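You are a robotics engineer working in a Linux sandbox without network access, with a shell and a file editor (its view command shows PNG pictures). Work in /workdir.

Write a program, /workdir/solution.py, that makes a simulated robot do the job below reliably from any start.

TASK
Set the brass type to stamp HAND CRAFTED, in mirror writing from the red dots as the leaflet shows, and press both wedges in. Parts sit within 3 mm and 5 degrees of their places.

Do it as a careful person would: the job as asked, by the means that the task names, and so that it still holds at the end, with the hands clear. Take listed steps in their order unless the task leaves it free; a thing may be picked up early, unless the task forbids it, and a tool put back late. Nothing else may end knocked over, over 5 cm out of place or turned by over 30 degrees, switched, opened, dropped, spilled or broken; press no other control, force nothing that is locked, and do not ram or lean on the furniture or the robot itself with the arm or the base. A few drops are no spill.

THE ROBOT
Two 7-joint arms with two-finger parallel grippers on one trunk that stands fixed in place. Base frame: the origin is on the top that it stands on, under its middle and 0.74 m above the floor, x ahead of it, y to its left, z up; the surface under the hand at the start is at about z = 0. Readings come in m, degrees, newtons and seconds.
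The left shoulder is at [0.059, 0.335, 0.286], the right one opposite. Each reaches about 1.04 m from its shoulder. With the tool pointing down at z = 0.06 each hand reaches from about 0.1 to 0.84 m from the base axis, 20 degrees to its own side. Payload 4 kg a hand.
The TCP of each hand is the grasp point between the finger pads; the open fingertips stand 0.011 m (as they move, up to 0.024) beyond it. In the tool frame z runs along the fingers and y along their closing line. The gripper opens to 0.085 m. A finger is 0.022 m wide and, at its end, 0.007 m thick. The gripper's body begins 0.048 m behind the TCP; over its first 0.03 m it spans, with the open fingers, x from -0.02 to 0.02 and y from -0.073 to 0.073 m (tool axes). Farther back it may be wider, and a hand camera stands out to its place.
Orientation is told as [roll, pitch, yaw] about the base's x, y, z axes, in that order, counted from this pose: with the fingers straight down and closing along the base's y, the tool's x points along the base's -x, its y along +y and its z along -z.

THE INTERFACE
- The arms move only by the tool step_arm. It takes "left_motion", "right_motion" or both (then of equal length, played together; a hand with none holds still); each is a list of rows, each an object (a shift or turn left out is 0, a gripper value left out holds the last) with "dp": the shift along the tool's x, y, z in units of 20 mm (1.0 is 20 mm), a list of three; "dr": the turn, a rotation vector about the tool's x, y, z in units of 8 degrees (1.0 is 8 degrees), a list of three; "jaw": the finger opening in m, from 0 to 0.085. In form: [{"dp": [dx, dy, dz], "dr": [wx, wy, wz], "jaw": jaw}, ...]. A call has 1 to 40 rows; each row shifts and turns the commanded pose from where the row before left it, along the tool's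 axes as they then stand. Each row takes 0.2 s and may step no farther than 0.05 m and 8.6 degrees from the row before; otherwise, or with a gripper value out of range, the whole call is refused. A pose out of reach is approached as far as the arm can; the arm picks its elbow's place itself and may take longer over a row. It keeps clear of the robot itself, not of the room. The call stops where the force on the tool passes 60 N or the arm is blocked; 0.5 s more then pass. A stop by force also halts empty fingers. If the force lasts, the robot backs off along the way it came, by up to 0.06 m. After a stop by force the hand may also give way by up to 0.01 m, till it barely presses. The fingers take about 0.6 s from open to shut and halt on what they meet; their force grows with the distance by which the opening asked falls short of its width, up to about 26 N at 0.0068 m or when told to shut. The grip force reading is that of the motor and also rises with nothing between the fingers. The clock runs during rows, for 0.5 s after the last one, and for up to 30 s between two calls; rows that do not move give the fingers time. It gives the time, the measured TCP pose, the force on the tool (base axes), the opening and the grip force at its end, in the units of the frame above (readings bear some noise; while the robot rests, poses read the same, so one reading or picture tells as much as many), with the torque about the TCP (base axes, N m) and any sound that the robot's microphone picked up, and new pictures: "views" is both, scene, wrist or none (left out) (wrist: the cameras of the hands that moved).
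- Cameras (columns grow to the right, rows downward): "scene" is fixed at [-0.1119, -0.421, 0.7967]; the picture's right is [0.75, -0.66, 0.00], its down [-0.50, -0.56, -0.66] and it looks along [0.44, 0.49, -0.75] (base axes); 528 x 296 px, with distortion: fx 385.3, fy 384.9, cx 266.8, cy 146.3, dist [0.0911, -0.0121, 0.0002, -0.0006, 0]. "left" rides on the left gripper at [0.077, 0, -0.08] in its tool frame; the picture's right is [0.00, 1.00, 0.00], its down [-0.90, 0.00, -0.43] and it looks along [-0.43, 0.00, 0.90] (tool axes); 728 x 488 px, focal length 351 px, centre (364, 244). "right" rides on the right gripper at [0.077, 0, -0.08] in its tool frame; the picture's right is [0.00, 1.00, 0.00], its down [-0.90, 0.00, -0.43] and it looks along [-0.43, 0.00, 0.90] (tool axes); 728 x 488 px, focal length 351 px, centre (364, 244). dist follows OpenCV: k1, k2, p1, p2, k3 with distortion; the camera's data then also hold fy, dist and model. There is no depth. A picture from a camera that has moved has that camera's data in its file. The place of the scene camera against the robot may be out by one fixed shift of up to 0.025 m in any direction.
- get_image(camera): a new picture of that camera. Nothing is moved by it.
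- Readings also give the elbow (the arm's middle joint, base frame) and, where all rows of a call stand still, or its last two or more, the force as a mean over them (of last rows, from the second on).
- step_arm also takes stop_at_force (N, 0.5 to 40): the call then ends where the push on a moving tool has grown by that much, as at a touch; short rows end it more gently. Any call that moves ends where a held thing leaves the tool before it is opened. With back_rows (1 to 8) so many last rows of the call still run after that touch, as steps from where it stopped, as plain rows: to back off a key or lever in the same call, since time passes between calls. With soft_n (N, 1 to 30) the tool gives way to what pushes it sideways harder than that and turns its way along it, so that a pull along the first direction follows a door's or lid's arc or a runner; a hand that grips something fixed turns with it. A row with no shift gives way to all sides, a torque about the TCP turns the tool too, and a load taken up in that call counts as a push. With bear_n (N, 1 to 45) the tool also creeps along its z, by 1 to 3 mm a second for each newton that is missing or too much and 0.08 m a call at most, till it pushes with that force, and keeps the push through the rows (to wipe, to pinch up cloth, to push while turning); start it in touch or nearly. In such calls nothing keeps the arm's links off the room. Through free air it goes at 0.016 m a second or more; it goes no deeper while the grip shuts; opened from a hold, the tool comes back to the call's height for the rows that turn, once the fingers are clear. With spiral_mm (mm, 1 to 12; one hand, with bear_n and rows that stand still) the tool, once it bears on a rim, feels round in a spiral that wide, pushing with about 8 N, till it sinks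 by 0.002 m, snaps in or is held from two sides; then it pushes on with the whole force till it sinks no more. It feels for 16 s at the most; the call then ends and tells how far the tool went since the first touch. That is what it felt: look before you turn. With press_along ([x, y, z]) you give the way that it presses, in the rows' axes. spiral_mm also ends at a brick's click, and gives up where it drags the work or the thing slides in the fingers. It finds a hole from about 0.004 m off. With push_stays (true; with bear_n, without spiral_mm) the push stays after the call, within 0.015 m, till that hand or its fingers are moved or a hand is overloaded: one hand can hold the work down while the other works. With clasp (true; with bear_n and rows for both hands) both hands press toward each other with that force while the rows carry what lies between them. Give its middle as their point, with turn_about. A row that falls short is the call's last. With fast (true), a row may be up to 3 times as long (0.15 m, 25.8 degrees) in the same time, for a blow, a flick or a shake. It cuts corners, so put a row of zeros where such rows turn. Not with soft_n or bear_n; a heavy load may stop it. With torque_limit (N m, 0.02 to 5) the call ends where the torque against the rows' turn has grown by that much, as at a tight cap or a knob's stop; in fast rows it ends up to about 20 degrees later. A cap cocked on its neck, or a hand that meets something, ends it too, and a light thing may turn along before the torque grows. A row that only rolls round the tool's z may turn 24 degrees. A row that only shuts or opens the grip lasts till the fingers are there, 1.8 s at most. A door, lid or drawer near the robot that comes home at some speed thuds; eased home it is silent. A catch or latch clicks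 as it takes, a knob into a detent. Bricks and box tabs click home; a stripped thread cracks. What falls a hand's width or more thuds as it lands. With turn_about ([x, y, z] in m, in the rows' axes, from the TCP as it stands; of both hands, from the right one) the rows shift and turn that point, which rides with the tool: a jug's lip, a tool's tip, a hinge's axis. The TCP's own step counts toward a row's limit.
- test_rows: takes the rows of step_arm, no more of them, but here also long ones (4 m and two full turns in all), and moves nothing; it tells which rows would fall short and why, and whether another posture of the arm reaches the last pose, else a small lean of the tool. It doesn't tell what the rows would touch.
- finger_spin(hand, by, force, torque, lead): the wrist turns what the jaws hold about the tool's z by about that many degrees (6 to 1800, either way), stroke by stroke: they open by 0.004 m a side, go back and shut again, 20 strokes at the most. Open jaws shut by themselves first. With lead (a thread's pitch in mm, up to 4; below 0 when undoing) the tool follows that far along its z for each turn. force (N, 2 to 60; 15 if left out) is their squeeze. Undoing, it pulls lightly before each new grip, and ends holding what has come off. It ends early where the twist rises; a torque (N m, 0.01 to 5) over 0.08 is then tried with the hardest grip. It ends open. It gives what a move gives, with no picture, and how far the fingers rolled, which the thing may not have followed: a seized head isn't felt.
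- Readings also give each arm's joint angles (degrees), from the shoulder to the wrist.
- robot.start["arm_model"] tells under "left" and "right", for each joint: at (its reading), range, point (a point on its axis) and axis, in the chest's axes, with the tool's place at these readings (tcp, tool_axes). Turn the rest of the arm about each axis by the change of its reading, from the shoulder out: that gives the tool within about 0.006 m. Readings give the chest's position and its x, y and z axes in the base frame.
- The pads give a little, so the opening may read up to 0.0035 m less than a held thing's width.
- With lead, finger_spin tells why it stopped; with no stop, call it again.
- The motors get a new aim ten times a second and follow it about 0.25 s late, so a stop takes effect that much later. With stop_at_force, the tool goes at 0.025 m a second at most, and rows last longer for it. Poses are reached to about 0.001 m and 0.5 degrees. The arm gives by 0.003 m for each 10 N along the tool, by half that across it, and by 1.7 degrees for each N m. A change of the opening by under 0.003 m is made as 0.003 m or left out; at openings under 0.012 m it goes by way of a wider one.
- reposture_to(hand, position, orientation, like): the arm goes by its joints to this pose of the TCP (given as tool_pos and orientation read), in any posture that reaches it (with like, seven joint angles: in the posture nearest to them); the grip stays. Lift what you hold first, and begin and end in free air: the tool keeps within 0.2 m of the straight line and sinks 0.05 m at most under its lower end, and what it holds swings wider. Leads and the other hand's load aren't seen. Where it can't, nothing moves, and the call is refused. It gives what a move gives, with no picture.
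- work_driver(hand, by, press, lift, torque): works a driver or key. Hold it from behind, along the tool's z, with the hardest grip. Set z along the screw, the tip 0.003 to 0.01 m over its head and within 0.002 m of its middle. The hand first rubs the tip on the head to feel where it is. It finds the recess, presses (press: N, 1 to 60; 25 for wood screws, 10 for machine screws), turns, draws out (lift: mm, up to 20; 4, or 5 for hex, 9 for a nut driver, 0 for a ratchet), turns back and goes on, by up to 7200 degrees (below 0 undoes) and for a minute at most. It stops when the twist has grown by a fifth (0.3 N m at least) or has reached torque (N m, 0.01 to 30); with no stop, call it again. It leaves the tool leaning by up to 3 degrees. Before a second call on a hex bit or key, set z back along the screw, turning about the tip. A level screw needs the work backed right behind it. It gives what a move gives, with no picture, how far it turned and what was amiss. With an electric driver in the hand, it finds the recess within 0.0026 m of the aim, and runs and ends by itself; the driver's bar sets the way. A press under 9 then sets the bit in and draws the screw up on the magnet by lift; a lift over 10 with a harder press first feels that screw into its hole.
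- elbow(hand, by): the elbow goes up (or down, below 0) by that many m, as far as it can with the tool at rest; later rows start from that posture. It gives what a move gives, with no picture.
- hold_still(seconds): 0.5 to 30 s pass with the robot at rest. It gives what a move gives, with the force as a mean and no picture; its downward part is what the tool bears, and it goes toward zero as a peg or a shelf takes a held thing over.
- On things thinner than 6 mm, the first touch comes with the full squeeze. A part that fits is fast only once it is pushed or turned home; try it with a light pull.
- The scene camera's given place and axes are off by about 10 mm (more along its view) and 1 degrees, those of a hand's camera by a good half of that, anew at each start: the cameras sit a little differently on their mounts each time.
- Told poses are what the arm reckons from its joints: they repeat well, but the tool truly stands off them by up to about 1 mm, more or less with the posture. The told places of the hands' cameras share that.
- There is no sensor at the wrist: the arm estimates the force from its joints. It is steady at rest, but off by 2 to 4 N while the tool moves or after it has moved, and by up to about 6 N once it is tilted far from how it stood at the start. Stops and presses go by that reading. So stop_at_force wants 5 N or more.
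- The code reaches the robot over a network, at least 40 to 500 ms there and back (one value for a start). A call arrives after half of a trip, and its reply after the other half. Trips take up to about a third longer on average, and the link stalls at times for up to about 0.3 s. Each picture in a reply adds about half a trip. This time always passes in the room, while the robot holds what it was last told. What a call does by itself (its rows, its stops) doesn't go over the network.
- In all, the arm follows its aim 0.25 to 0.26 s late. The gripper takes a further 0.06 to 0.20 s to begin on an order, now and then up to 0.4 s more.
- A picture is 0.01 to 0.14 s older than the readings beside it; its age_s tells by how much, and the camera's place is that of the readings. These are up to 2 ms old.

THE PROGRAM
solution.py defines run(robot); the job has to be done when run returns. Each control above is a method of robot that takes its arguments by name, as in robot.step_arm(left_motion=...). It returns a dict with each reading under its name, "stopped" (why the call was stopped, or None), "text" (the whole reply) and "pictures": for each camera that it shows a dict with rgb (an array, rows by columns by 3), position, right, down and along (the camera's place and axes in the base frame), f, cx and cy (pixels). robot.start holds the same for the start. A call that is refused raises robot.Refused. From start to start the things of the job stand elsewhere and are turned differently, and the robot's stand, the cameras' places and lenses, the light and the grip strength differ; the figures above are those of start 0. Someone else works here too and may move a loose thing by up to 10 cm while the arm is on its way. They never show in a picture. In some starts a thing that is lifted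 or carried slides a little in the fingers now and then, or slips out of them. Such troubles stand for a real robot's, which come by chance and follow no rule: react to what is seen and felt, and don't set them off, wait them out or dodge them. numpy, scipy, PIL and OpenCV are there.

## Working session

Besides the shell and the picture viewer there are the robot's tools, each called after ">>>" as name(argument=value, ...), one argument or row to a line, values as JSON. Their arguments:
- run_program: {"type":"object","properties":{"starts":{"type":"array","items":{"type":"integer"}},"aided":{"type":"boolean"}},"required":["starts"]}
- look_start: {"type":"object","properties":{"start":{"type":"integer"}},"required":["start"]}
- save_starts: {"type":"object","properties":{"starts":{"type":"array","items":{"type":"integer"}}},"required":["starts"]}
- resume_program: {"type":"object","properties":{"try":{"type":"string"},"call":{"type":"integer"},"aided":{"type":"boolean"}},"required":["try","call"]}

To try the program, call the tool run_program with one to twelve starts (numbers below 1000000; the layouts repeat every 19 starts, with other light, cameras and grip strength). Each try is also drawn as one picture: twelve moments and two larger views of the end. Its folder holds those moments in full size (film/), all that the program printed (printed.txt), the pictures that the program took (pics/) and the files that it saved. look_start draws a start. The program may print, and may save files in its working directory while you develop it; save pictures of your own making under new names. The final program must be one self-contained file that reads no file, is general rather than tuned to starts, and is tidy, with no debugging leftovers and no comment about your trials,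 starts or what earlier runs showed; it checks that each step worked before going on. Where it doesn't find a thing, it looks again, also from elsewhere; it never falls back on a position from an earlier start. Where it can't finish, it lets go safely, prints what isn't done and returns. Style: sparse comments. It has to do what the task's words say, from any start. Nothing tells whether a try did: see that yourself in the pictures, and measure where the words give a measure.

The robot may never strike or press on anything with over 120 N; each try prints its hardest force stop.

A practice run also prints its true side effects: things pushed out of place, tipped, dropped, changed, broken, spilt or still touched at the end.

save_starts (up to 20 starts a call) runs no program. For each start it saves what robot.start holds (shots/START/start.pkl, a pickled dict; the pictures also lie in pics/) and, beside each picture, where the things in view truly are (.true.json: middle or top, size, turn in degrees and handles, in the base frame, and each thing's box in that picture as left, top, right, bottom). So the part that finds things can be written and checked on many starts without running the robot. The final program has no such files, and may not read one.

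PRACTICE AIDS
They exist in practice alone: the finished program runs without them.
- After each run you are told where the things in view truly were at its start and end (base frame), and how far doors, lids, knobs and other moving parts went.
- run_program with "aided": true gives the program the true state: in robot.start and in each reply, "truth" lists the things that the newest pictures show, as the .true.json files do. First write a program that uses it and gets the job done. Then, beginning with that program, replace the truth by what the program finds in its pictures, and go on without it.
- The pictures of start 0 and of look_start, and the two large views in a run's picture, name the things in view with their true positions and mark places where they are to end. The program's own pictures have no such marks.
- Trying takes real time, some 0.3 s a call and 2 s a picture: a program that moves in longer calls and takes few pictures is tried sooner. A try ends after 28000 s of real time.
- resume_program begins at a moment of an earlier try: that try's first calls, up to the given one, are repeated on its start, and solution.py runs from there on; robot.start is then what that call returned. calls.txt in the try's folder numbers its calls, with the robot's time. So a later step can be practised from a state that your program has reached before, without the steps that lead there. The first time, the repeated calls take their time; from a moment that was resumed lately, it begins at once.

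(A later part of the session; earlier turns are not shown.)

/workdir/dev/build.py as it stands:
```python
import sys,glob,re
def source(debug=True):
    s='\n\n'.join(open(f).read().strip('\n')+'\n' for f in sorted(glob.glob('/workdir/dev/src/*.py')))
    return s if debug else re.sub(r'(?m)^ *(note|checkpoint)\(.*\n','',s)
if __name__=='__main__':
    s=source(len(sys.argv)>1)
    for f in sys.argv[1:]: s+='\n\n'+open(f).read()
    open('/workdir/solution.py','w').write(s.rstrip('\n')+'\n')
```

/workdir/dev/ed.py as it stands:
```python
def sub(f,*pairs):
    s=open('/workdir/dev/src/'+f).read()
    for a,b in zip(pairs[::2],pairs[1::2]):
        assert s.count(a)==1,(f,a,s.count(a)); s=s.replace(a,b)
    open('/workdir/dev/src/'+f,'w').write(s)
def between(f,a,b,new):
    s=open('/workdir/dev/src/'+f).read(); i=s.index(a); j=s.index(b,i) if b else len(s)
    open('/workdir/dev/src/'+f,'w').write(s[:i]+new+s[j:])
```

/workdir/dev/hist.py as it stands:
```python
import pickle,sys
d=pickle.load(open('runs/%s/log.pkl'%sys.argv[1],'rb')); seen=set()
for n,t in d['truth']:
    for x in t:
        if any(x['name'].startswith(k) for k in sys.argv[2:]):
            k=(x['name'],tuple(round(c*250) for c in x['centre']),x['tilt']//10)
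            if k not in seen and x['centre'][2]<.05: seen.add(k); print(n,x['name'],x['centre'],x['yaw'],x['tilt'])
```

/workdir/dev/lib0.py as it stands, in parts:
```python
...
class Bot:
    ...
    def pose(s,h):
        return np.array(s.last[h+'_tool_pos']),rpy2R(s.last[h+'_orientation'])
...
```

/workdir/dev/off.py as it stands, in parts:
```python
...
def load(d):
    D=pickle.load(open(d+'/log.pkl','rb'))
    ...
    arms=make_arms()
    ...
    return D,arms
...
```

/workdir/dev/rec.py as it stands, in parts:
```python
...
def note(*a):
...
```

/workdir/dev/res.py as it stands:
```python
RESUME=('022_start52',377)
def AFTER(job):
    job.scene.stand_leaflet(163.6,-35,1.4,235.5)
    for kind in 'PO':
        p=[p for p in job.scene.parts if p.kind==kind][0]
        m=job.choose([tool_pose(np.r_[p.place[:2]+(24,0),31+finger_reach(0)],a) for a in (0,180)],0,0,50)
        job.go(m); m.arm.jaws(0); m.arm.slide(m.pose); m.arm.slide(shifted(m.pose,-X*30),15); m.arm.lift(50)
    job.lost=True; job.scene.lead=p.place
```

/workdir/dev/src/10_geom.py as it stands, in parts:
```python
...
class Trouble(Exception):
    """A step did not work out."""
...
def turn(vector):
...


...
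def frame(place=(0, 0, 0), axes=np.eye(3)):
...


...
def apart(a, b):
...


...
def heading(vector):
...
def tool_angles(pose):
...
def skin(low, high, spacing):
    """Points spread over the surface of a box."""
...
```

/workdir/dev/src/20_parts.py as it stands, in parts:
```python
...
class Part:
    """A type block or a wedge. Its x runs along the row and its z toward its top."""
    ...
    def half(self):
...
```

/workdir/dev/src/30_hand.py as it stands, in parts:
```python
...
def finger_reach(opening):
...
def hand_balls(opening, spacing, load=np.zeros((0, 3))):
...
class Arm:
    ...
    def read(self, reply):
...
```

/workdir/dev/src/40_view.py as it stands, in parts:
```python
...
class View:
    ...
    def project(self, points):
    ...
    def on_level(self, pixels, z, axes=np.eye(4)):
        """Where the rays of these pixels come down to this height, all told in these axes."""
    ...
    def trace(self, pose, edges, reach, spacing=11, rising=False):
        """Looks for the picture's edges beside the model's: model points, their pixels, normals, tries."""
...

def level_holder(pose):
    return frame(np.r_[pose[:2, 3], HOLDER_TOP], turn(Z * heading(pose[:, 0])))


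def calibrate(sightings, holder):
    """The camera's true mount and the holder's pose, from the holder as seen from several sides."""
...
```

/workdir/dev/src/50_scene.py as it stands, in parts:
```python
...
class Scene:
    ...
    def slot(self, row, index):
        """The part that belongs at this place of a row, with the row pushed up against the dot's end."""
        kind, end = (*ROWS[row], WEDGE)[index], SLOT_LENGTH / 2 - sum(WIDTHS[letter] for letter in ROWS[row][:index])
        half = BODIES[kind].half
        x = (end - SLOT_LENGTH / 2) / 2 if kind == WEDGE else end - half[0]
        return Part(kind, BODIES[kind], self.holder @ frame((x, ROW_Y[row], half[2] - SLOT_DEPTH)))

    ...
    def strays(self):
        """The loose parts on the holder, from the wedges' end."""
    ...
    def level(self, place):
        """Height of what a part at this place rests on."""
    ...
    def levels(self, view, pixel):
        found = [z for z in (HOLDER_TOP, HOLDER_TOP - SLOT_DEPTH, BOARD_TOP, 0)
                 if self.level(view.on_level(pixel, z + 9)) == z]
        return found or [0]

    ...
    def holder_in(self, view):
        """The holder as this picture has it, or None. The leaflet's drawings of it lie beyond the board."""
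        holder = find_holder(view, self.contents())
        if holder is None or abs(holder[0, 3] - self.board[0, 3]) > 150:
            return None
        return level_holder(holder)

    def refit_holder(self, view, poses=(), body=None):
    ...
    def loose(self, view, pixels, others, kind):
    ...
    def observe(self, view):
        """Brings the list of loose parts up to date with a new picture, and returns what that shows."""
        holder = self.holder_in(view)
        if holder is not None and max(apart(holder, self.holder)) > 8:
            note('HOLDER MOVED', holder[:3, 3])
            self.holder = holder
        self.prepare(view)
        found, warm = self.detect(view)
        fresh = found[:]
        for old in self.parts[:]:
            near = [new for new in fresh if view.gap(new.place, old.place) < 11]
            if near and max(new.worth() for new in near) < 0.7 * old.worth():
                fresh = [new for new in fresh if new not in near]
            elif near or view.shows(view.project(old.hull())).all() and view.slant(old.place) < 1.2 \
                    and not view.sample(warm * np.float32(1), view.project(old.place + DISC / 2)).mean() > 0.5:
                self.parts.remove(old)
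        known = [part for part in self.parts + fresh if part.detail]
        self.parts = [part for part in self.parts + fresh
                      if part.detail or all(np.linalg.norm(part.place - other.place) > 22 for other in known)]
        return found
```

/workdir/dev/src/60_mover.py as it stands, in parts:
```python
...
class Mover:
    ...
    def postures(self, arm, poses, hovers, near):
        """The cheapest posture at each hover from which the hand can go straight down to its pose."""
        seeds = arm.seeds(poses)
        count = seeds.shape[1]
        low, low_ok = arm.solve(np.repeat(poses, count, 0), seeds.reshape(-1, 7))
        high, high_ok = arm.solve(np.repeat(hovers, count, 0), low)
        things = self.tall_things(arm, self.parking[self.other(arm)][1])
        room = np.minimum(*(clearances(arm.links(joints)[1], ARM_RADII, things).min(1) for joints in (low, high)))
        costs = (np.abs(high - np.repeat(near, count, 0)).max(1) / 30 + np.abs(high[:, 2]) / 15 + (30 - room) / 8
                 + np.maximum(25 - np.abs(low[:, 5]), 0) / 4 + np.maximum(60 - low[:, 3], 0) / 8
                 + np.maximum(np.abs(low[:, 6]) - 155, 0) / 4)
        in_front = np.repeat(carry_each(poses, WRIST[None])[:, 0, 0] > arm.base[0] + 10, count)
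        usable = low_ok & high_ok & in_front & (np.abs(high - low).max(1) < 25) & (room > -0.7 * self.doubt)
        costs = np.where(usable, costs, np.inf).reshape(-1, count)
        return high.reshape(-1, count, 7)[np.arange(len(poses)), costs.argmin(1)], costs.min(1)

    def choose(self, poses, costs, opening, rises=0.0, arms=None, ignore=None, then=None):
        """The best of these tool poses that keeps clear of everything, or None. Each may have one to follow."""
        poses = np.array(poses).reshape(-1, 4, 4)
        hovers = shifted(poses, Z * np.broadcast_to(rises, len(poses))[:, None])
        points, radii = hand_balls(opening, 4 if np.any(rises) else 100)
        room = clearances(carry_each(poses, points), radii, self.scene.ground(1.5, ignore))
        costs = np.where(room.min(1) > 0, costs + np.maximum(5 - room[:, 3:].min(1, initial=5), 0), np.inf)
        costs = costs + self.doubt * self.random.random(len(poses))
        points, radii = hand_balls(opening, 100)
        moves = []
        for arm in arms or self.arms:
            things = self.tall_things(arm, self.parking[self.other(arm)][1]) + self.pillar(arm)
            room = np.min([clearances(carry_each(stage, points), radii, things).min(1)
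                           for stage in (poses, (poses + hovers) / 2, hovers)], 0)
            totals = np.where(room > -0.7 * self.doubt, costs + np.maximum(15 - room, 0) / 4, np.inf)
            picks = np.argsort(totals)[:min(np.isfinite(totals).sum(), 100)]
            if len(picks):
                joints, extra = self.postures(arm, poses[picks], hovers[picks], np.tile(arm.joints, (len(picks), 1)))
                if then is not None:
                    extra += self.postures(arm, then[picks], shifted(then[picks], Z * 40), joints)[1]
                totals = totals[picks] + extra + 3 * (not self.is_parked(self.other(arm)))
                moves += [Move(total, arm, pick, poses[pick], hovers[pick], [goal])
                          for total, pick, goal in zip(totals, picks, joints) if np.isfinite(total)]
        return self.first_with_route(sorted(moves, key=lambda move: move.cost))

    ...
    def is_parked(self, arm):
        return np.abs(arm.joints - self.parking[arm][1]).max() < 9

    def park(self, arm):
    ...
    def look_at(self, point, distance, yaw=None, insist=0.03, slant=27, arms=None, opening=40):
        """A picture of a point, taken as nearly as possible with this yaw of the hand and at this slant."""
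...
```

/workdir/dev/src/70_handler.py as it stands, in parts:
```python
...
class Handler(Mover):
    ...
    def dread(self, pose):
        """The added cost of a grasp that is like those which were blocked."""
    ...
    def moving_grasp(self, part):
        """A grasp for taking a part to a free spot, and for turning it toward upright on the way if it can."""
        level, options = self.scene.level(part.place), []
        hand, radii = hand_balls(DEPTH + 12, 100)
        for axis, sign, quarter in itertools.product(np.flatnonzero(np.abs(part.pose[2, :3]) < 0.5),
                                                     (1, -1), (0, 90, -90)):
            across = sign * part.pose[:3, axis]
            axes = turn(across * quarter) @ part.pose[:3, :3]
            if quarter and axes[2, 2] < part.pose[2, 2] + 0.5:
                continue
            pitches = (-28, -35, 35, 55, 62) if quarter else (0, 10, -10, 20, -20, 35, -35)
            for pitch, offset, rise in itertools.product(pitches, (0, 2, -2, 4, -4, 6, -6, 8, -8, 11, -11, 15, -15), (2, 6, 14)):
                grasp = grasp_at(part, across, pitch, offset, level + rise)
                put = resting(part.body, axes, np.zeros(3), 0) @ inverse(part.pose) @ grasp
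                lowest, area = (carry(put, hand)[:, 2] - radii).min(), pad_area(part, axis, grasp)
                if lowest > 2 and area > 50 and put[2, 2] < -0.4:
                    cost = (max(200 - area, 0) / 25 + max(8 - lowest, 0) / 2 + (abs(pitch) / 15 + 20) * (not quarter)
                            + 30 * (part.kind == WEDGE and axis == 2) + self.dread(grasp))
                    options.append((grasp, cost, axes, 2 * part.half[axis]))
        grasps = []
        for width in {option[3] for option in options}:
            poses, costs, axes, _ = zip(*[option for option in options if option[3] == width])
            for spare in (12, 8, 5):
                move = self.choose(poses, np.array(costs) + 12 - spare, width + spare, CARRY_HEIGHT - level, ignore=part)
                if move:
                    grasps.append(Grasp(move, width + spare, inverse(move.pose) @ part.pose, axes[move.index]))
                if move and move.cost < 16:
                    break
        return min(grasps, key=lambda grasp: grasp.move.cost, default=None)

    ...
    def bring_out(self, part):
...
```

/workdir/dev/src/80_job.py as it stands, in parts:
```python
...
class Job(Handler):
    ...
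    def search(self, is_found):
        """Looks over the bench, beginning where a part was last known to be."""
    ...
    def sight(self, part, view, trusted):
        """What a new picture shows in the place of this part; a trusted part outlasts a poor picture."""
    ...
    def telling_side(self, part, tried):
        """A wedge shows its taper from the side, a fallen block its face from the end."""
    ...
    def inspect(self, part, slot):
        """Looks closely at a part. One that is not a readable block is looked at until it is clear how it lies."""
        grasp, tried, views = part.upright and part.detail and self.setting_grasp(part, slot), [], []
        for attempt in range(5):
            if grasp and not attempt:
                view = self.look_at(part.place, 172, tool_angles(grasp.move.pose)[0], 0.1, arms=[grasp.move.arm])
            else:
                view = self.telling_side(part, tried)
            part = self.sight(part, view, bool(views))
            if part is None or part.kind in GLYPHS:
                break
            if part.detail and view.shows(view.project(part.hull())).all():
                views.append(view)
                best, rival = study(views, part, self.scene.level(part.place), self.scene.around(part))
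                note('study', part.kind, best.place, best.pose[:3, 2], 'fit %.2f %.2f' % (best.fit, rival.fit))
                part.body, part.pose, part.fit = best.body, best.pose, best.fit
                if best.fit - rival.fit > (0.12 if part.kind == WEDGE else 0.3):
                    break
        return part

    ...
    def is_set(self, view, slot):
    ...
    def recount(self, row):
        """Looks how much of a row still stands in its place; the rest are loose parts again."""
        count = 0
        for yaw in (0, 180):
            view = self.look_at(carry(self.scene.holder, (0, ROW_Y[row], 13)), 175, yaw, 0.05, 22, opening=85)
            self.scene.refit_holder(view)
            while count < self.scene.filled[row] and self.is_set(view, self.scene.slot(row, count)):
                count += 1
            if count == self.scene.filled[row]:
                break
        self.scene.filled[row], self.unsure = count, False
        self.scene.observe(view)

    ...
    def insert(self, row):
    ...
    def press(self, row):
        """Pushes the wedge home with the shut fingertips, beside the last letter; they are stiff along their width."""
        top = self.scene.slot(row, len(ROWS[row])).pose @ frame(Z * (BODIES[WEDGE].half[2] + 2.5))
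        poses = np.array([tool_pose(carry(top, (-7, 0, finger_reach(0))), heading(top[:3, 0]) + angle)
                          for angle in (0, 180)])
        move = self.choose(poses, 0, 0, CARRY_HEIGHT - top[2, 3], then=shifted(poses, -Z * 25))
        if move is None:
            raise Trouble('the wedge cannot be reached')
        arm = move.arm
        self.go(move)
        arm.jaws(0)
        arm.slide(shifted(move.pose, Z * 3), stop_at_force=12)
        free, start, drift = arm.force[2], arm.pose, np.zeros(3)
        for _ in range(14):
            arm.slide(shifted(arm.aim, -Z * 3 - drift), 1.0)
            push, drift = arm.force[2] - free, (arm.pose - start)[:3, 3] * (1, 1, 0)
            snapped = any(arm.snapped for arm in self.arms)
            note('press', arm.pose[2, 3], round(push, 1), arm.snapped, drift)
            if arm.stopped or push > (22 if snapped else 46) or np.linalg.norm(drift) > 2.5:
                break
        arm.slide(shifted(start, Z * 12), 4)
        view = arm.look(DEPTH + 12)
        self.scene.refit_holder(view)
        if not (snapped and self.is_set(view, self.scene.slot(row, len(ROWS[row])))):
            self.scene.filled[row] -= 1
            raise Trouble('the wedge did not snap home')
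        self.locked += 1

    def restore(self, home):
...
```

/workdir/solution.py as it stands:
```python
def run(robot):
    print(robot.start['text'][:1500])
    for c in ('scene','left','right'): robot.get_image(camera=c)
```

```bash
cd /workdir; python3 - <<'E'
import sys; sys.path.insert(0,'dev')
from ed import *
sub('60_mover.py',"""        return np.abs(arm.joints - self.parking[arm][1]).max() < 9
""","""        pose, joints = self.parking[arm]
        return max(apart(arm.pose, pose)) < 5 and np.abs(arm.joints - joints).max() < 9
""",
"+ np.maximum(np.abs(low[:, 6]) - 155, 0) / 4)","+ np.maximum(np.abs(low[:, 6]) - 155, 0) / 4 + 40 * (room < 0))",
"costs + np.maximum(15 - room, 0) / 4, np.inf)","costs + np.maximum(15 - room, 0) / 4 + 40 * (room < 0), np.inf)",
"""        points, radii = hand_balls(opening, 4 if np.any(rises) else 100)
""","""        swept = skin((-PAD_HALF, -opening / 2, 12), (PAD_HALF, opening / 2, finger_reach(opening)), 4)
        points, radii = hand_balls(opening, 4 if np.any(rises) else 100, swept[:len(swept) * (ignore is not None)])
""")
sub('40_view.py',"""def level_holder(pose):
    return frame(np.r_[pose[:2, 3], HOLDER_TOP], turn(Z * heading(pose[:, 0])))


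""","")
sub('50_scene.py',"        return level_holder(holder)\n","        return frame(view.on_level(view.project(holder[:3, 3]), HOLDER_TOP), turn(Z * heading(holder[:, 0])))\n",
"""        if holder is not None and max(apart(holder, self.holder)) > 8:
            note('HOLDER MOVED', holder[:3, 3])
            self.holder = holder
""","""        self.holder_lost |= holder is not None and max(apart(holder, self.holder)) > 12
        note('holder seen', holder is not None and np.round(apart(holder, self.holder), 1), self.holder_lost)
""",
"return found or [0]","return found or [self.level(view.on_level(pixel, HOLDER_TOP))]")
sub('70_handler.py',"(2, 6, 14)):","(2, 6, 10.6, 14)):",
"""                if lowest > 2 and area > 50 and put[2, 2] < -0.4:
                    cost = (max(200 - area, 0) / 25 + max(8 - lowest, 0) / 2 + (abs(pitch) / 15 + 20) * (not quarter)
                            + 30 * (part.kind == WEDGE and axis == 2) + self.dread(grasp))
""","""                if lowest > 2 and area > 15 and put[2, 2] < -0.4:
                    cost = (max(200 - area, 0) / 25 + max(8 - lowest, 0) / 2 + (abs(pitch) / 15 + 20) * (not quarter)
                            + 30 * (part.kind == WEDGE and axis == 2) + 30 * (area < 50) + self.dread(grasp))
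""")
sub('80_job.py',"""            if grasp and not attempt:
                view = self.look_at(part.place, 172, tool_angles(grasp.move.pose)[0], 0.1, arms=[grasp.move.arm])
            else:
                view = self.telling_side(part, tried)
            part = self.sight(part, view, bool(views))
""","""            if attempt or part.detail and not grasp:
                view = self.telling_side(part, tried)
            elif grasp:
                view = self.look_at(part.place, 172, tool_angles(grasp.move.pose)[0], 0.1, arms=[grasp.move.arm])
            else:
                view = self.look_at(part.place, 195, slant=12, opening=85)
            part = self.sight(part, view, attempt > 0)
""",
"""            while count < self.scene.filled[row] and self.is_set(view, self.scene.slot(row, count)):
                count += 1
            if count == self.scene.filled[row]:
                break
        self.scene.filled[row], self.unsure = count, False
""","""            while count <= len(ROWS[row]) and self.is_set(view, self.scene.slot(row, count)):
                count += 1
            if count >= self.scene.filled[row]:
                break
        self.scene.filled[row], self.unsure = count, False
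        self.scene.parts = [part for part in self.scene.parts if part not in self.scene.strays()]
""",
"""Looks how much of a row still stands in its place; the rest are loose parts again.""","""Looks how much of a row stands in its place; whatever else is on the holder counts as loose.""",
"""        top = self.scene.slot(row, len(ROWS[row])).pose @ frame(Z * (BODIES[WEDGE].half[2] + 2.5))
""","""        wedge = self.scene.slot(row, len(ROWS[row]))
        top = wedge.pose @ frame(Z * (wedge.half[2] + 2.5))
""",
"""            snapped = any(arm.snapped for arm in self.arms)
            note('press', arm.pose[2, 3], round(push, 1), arm.snapped, drift)
            if arm.stopped or push > (22 if snapped else 46) or np.linalg.norm(drift) > 2.5:
                break
""","""            straight = np.linalg.norm(drift) < 2.5
            home = straight and push > (22 if any(hand.snapped for hand in self.arms) else 46)
            note('press', arm.pose[2, 3], round(push, 1), arm.snapped, drift)
            if home or arm.stopped or not straight:
                break
""",
"""        if not (snapped and self.is_set(view, self.scene.slot(row, len(ROWS[row])))):
            self.scene.filled[row] -= 1
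            raise Trouble('the wedge did not snap home')
        self.locked += 1
""","""        there = self.is_set(view, wedge)
        if not (there and home):
            self.scene.filled[row] -= 1
            if there and not any(hand.snapped for hand in self.arms):
                self.bring_out(wedge)
            raise Trouble('the wedge did not go home')
        self.locked += 1
""")
sub('50_scene.py',"return Part(kind, BODIES[kind], self.holder @ frame((x, ROW_Y[row], half[2] - SLOT_DEPTH)))","return Part(kind, BODIES[kind], self.holder @ frame((x, ROW_Y[row], half[2] - SLOT_DEPTH)), detail=1)")
E
grep -n "level_holder" dev/src/* ; python3 - <<'E'
import glob,re,numpy as np,pickle
for f in sorted(glob.glob('/workdir/runs/01[789]*')+glob.glob('/workdir/runs/02[02]*')):
    h=pickle.load(open(f+'/log.pkl','rb'))['holder'][:3,3]; was=False; out=[]
    for l in open(f+'/trace.txt'):
        if l[0].isdigit():
            g=re.findall(r'\[([^\]]*)\]',l); p=np.array(g[0].split(),float); o=float(re.search(r' o ([\d.]+)',l).group(1))
            held='] t' in l and 8<o<23
            if was and not held and o<5: out.append(((p-h*(1,1,0)).round().astype(int).tolist(),l.split()[2]))
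            was=held
    print(f[14:],out)
E
```

```text
017_start1 []
017_start13 [([-69, -190, 99], 'step')]
017_start6 []
018_start21 []
018_start24 []
018_start27 []
018_start28 [([17, 100, 99], 'repo'), ([-3, 119, 90], 'step'), ([65, -166, 97], 'repo')]
018_start31 []
019_start19 []
019_start23 []
019_start26 []
019_start27 []
019_start31 [([91, 160, 99], 'step'), ([73, -96, 100], 'repo'), ([57, -178, 100], 'repo'), ([-82, -254, 88], 'repo')]
020_start26 [([16, -117, 99], 'repo'), ([93, 10, 100], 'repo')]
020_start27 []
020_start29 [([61, -159, 100], 'repo'), ([-4, 116, 94], 'repo')]
020_start30 []
020_start33 [([105, 88, 99], 'repo')]
022_start22 [([-21, 125, 100], 'step')]
022_start34 []
022_start35 []
022_start36 []
022_start37 [([90, -159, 100], 'step'), ([35, 108, 101], 'repo'), ([15, -118, 100], 'step')]
022_start52 []
```

```bash
cd /workdir; python3 dev/build.py dev/rec.py dev/res.py; cat > dev/lint.py <<'E'
import ast,re,sys,builtins,collections
s=open(sys.argv[1] if len(sys.argv)>1 else '/workdir/solution.py').read(); t=ast.parse(s)
words=collections.Counter(re.findall(r'[A-Za-z_]\w*',s))
stored={n.id for n in ast.walk(t) if isinstance(n,ast.Name) and not isinstance(n.ctx,ast.Load)}|{n.name for n in ast.walk(t) if isinstance(n,(ast.FunctionDef,ast.ClassDef,ast.ExceptHandler))}|{a.arg for n in ast.walk(t) if isinstance(n,ast.arguments) for a in n.args+[x for x in(n.vararg,n.kwarg) if x]}|{(a.asname or a.name) for n in ast.walk(t) if isinstance(n,(ast.Import,ast.ImportFrom)) for a in n.names}
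print('undefined',{n.id for n in ast.walk(t) if isinstance(n,ast.Name) and n.id not in stored and not hasattr(builtins,n.id)})
print('once',[w for w in stored if w and words[w]==1])
for f in ast.walk(t):
    if isinstance(f,ast.FunctionDef):
        st={n.id for n in ast.walk(f) if isinstance(n,ast.Name) and isinstance(n.ctx,ast.Store)}|{a.arg for a in f.args.args}; ld={n.id for n in ast.walk(f) if isinstance(n,ast.Name) and isinstance(n.ctx,ast.Load)}
        if st-ld-{'_','self'}: print('unused in',f.name,st-ld-{'_','self'})
print('long',[i+1 for i,l in enumerate(s.split('\n')) if len(l)>120][:40],'lines',s.count('\n'))
E
python3 -c "
import sys; sys.path.insert(0,'dev')
from build import source; open('/tmp/f.py','w').write(source(False))"; python3 dev/lint.py /tmp/f.py
```

```text
undefined set()
once []
unused in red_dots {'count'}
unused in release {'part'}
unused in insert {'short'}
long [183, 444, 1135, 1229, 1241, 1525] lines 1691
```

>>> resume_program(
  try="022_start52",
  call=377,
  aided=true,
)

```text
start 52: the program ran to its end; ended at 1260 s after 390 calls; force stops 0; side effects: none; picture: runs/025_start52/film.png
truly, at the start (base frame, m): diamond type block middle [0.438, 0.199, 0.023], turned -2.0 degrees; letter h type block middle [0.423, -0.295, 0.023], turned -58.0 degrees; letter a type block middle [0.2, 0.063, 0.011], turned 24.0 degrees; letter n type block middle [0.332, -0.266, 0.023], turned 136.0 degrees; letter d type block middle [0.209, -0.113, 0.011], turned 157.0 degrees; diamond type block middle [0.251, 0.197, 0.023], turned 136.0 degrees; letter c type block middle [0.404, 0.226, 0.023], turned -84.0 degrees; letter r type block middle [0.48, -0.221, 0.023], turned -59.0 degrees; letter a type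 block middle [0.443, 0.105, 0.023], turned -54.0 degrees; letter f type block middle [0.274, 0.089, 0.023], turned -135.0 degrees; letter t type block middle [0.431, -0.071, 0.023], turned -178.0 degrees; letter e type block middle [0.4, 0.176, 0.023], turned -103.0 degrees; letter d type block middle [0.39, 0.13, 0.023], turned 93.0 degrees; locking wedge middle [0.313, 0.005, 0.018], turned 6.0 degrees; locking wedge middle [0.294, 0.161, 0.018], turned 58.0 degrees; letter b type block middle [0.34, 0.282, 0.023], turned -90.0 degrees
truly, at the end (base frame, m): diamond type block middle [0.403, -0.028, 0.034], turned -90.0 degrees; letter h type block middle [0.402, -0.012, 0.034], turned -90.0 degrees; letter a type block middle [0.358, -0.004, 0.034], turned -90.0 degrees; letter n type block middle [0.402, 0.015, 0.034], turned 90.0 degrees; letter d type block middle [0.359, 0.047, 0.034], turned -90.0 degrees; diamond type block middle [0.403, 0.044, 0.034], turned 90.0 degrees; letter c type block middle [0.359, -0.031, 0.034], turned -90.0 degrees; letter r type block middle [0.358, -0.018, 0.034], turned -90.0 degrees; letter a type block middle [0.403, 0.001, 0.034], turned -90.0 degrees; letter f type block middle [0.359, 0.009, 0.034], turned -90.0 degrees; letter t type block middle [0.359, 0.021, 0.034], turned -90.0 degrees; letter e type block middle [0.359, 0.034, 0.034], turned -90.0 degrees; letter d type block middle [0.403, 0.028, 0.034], turned -90.0 degrees; locking wedge middle [0.402, 0.061, 0.033], turned -90.0 degrees; locking wedge middle [0.358, 0.061, 0.033], turned 90.0 degrees; letter p type block middle [0.44, 0.155, 0.023], turned -72.0 degrees
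(['the spare letter P may be out of place', 'the spare letter O may be out of place'], 'the place for the letter P cannot be reached')
```

```bash
cd /workdir; grep -v "holder seen False False" runs/025_start52/dbg.txt | cut -c1-200; python3 dev/hist.py 025_start52 'letter o' 'letter p'
```

```text
387 ---- t 671.7 [7, 8] 1 cpu 0
390 holder seen [0.2 0. ] False
394 press 69.9 0.0 False [-0.4  0.3 -0. ]
395 press 67.6 0.3 False [ 0.3 -0.5 -0. ]
396 press 67.4 5.3 False [ 0.2 -0.3 -0. ]
397 press 67.4 12.6 False [ 0.2 -0.4 -0. ]
398 press 67.2 21.2 False [ 0.2 -0.3 -0. ]
399 press 67.10000000000001 28.1 False [ 0.3 -0.3 -0. ]
400 press 67.10000000000001 33.9 False [ 0.3 -0.3 -0. ]
401 press 67.10000000000001 40.1 False [ 0.2 -0.1 -0. ]
402 press 67.0 47.0 False [ 0.3 -0.1 -0. ]
405 holder [ 0.1 -0.1  0. ] 0.91
405 wood 0.07195068
405 set wedge 0.68 [-0.2  0.1 -0.2] True
405 ---- t 702.9 [7, 8] 2 cpu 1
408 study brass [ 322.3 -107.9   20. ] [-1.  0.  0.] fit 0.81 0.31
408 inspected P ('brass', array([ 322.3, -107.9,   20. ]), array([-1.,  0.,  0.]), 0.81)
423 ---- t 735.8 [7, 8] 2 cpu 6
430 inspected P ('O', array([ 400.5, -145.5,   23. ]), array([0., 0., 1.]), 0.94)
430 ---- t 748.3 [7, 8] 2 cpu 6
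437 study brass [ 322.4 -156.1   20. ] [-1.  0.  0.] fit 0.73 0.23
437 inspected P ('brass', array([ 322.4, -156.1,   20. ]), array([-1.,  0.,  0.]), 0.73)
451 ---- t 789.3 [7, 8] 2 cpu 10
458 holder seen [2.3 0.6] False
458 inspected P ('P', array([ 280.3, -125.4,   23. ]), array([0., 0., 1.]), 0.98)
463 TROUBLE the place for the letter P cannot be reached
463 ---- t 810.4 [7, 8] 2 cpu 11
472 holder seen [0.7 0.1] False
475 holder seen [1.7 0.2] False
475 inspected P ('P', array([280.9, -84.8,  23. ]), array([0., 0., 1.]), 0.99)
480 TROUBLE the place for the letter P cannot be reached
480 ---- t 834.7 [7, 8] 2 cpu 13
489 holder seen [0.6 0.1] False
489 inspected P ('P', array([280.2, -45.9,  23. ]), array([0., 0., 1.]), 0.99)
494 TROUBLE the place for the letter P cannot be reached
494 ---- t 855.0 [7, 8] 2 cpu 14
503 inspected P ('P', array([ 320.7, -125.7,   23. ]), array([0., 0., 1.]), 0.99)
508 TROUBLE the place for the letter P cannot be reached
508 ---- t 875.2 [7, 8] 2 cpu 16
517 inspected P ('P', array([ 340.3, -125. ,   23. ]), array([0., 0., 1.]), 0.99)
522 TROUBLE the place for the letter P cannot be reached
522 ---- t 894.2 [7, 8] 2 cpu 17
531 holder seen [0.5 0.2] False
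534 inspected P ('P', array([ 299.9, -105.5,   23. ]), array([0., 0., 1.]), 0.97)
539 TROUBLE the place for the letter P cannot be reached
539 ---- t 925.1 [7, 8] 2 cpu 19
548 inspected P ('P', array([300.1, -85.4,  23. ]), array([0., 0., 1.]), 0.98)
553 TROUBLE the place for the letter P cannot be reached
553 ---- t 944.1 [7, 8] 2 cpu 21
562 inspected P ('P', array([ 300.1, -144.4,   23. ]), array([0., 0., 1.]), 0.98)
567 TROUBLE the place for the letter P cannot be reached
567 ---- t 963.6 [7, 8] 2 cpu 22
576 holder seen [1.2 0.3] False
576 inspected P ('P', array([ 339.9, -105.1,   23. ]), array([0., 0., 1.]), 0.99)
581 TROUBLE the place for the letter P cannot be reached
581 ---- t 984.3 [7, 8] 2 cpu 24
590 holder seen [0.3 0.1] False
593 holder seen [0.8 0.2] False
593 inspected P ('P', array([280.3, -24.7,  23. ]), array([0., 0., 1.]), 0.99)
598 TROUBLE the place for the letter P cannot be reached
598 ---- t 1010.9 [7, 8] 2 cpu 26
607 holder seen [1.2 0.4] False
607 inspected P ('P', array([ 360.8, -105.3,   23. ]), array([0., 0., 1.]), 0.98)
612 TROUBLE the place for the letter P cannot be reached
612 ---- t 1032.5 [7, 8] 2 cpu 27
621 inspected P ('P', array([ 299.8, -145.2,   23. ]), array([0., 0., 1.]), 0.99)
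626 TROUBLE the place for the letter P cannot be reached
626 ---- t 1053.2 [7, 8] 2 cpu 28
635 inspected P ('P', array([280.8,  15.3,  23. ]), array([0., 0., 1.]), 0.99)
640 TROUBLE the place for the letter P cannot be reached
640 ---- t 1074.4 [7, 8] 2 cpu 30
649 holder seen [1.3 0.4] False
652 inspected P ('P', array([280. ,  14.8,  23. ]), array([0., 0., 1.]), 0.99)
657 TROUBLE the place for the letter P cannot be reached
657 ---- t 1101.1 [7, 8] 2 cpu 32
668 inspected P ('P', array([360. , 134.9,  23. ]), array([0., 0., 1.]), 0.99)
673 TROUBLE the place for the letter P cannot be reached
673 ---- t 1122.8 [7, 8] 2 cpu 33
682 inspected P ('P', array([360.4, 154.7,  23. ]), array([0., 0., 1.]), 0.99)
687 TROUBLE the place for the letter P cannot be reached
687 ---- t 1143.0 [7, 8] 2 cpu 34
696 inspected P ('P', array([400.8, 214.4,  23. ]), array([0., 0., 1.]), 0.99)
701 TROUBLE the place for the letter P cannot be reached
701 ---- t 1162.4 [7, 8] 2 cpu 36
713 inspected P ('P', array([380.3, 134.3,  23. ]), array([0., 0., 1.]), 0.98)
718 TROUBLE the place for the letter P cannot be reached
718 ---- t 1189.2 [7, 8] 2 cpu 37
727 inspected P ('P', array([440.8, 134.7,  23. ]), array([0., 0., 1.]), 0.99)
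732 TROUBLE the place for the letter P cannot be reached
732 ---- t 1209.2 [7, 8] 2 cpu 39
741 inspected P ('P', array([400.1, 155.1,  23. ]), array([0., 0., 1.]), 0.99)
746 TROUBLE the place for the letter P cannot be reached
746 ---- t 1228.2 [7, 8] 2 cpu 40
755 inspected P ('P', array([460.3, 114.8,  23. ]), array([0., 0., 1.]), 0.98)
760 TROUBLE the place for the letter P cannot be reached
378 letter p type block [0.34, -0.156, 0.023] -90.0 0
381 letter p type block [0.322, -0.156, 0.02] -90.0 90
383 letter o type block [0.34, -0.108, 0.023] -90.0 0
386 letter o type block [0.322, -0.108, 0.02] -90.0 90
418 letter o type block [0.4, -0.145, 0.043] 54.0 0
419 letter o type block [0.401, -0.145, 0.023] 54.0 0
447 letter p type block [0.28, -0.125, 0.043] -66.0 0
448 letter p type block [0.28, -0.125, 0.023] -66.0 0
465 letter p type block [0.28, -0.085, 0.043] -72.0 2
466 letter p type block [0.28, -0.085, 0.023] -72.0 2
482 letter p type block [0.28, -0.046, 0.043] -72.0 0
483 letter p type block [0.28, -0.046, 0.023] -72.0 0
496 letter p type block [0.32, -0.125, 0.043] -48.0 0
497 letter p type block [0.32, -0.126, 0.023] -48.0 0
510 letter p type block [0.341, -0.126, 0.043] -48.0 0
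511 letter p type block [0.34, -0.125, 0.023] -48.0 0
524 letter p type block [0.3, -0.106, 0.043] -96.0 0
525 letter p type block [0.3, -0.106, 0.023] -96.0 0
541 letter p type block [0.3, -0.086, 0.043] -96.0 0
542 letter p type block [0.3, -0.085, 0.023] -96.0 0
555 letter p type block [0.3, -0.144, 0.043] -96.0 0
556 letter p type block [0.3, -0.145, 0.023] -96.0 0
569 letter p type block [0.34, -0.106, 0.043] -48.0 0
570 letter p type block [0.34, -0.105, 0.023] -48.0 0
583 letter p type block [0.28, -0.025, 0.043] -48.0 1
584 letter p type block [0.28, -0.025, 0.023] -48.0 0
600 letter p type block [0.36, -0.105, 0.043] -24.0 0
601 letter p type block [0.36, -0.105, 0.023] -24.0 0
628 letter p type block [0.28, 0.015, 0.043] -24.0 0
629 letter p type block [0.281, 0.015, 0.023] -24.0 0
661 letter p type block [0.36, 0.135, 0.043] -24.0 0
662 letter p type block [0.36, 0.135, 0.023] -24.0 0
675 letter p type block [0.36, 0.155, 0.042] -48.0 0
676 letter p type block [0.36, 0.155, 0.023] -48.0 0
689 letter p type block [0.401, 0.215, 0.043] -48.0 0
690 letter p type block [0.401, 0.214, 0.023] -48.0 0
703 letter p type block [0.38, 0.135, 0.043] -48.0 2
704 letter p type block [0.38, 0.134, 0.023] -48.0 1
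720 letter p type block [0.441, 0.134, 0.043] -48.0 0
721 letter p type block [0.441, 0.135, 0.023] -48.0 0
734 letter p type block [0.4, 0.155, 0.043] -48.0 0
735 letter p type block [0.4, 0.155, 0.023] -48.0 0
748 letter p type block [0.46, 0.115, 0.043] -48.0 0
749 letter p type block [0.46, 0.115, 0.023] -48.0 0
762 letter p type block [0.44, 0.155, 0.043] -72.0 0
763 letter p type block [0.44, 0.155, 0.023] -72.0 0
```

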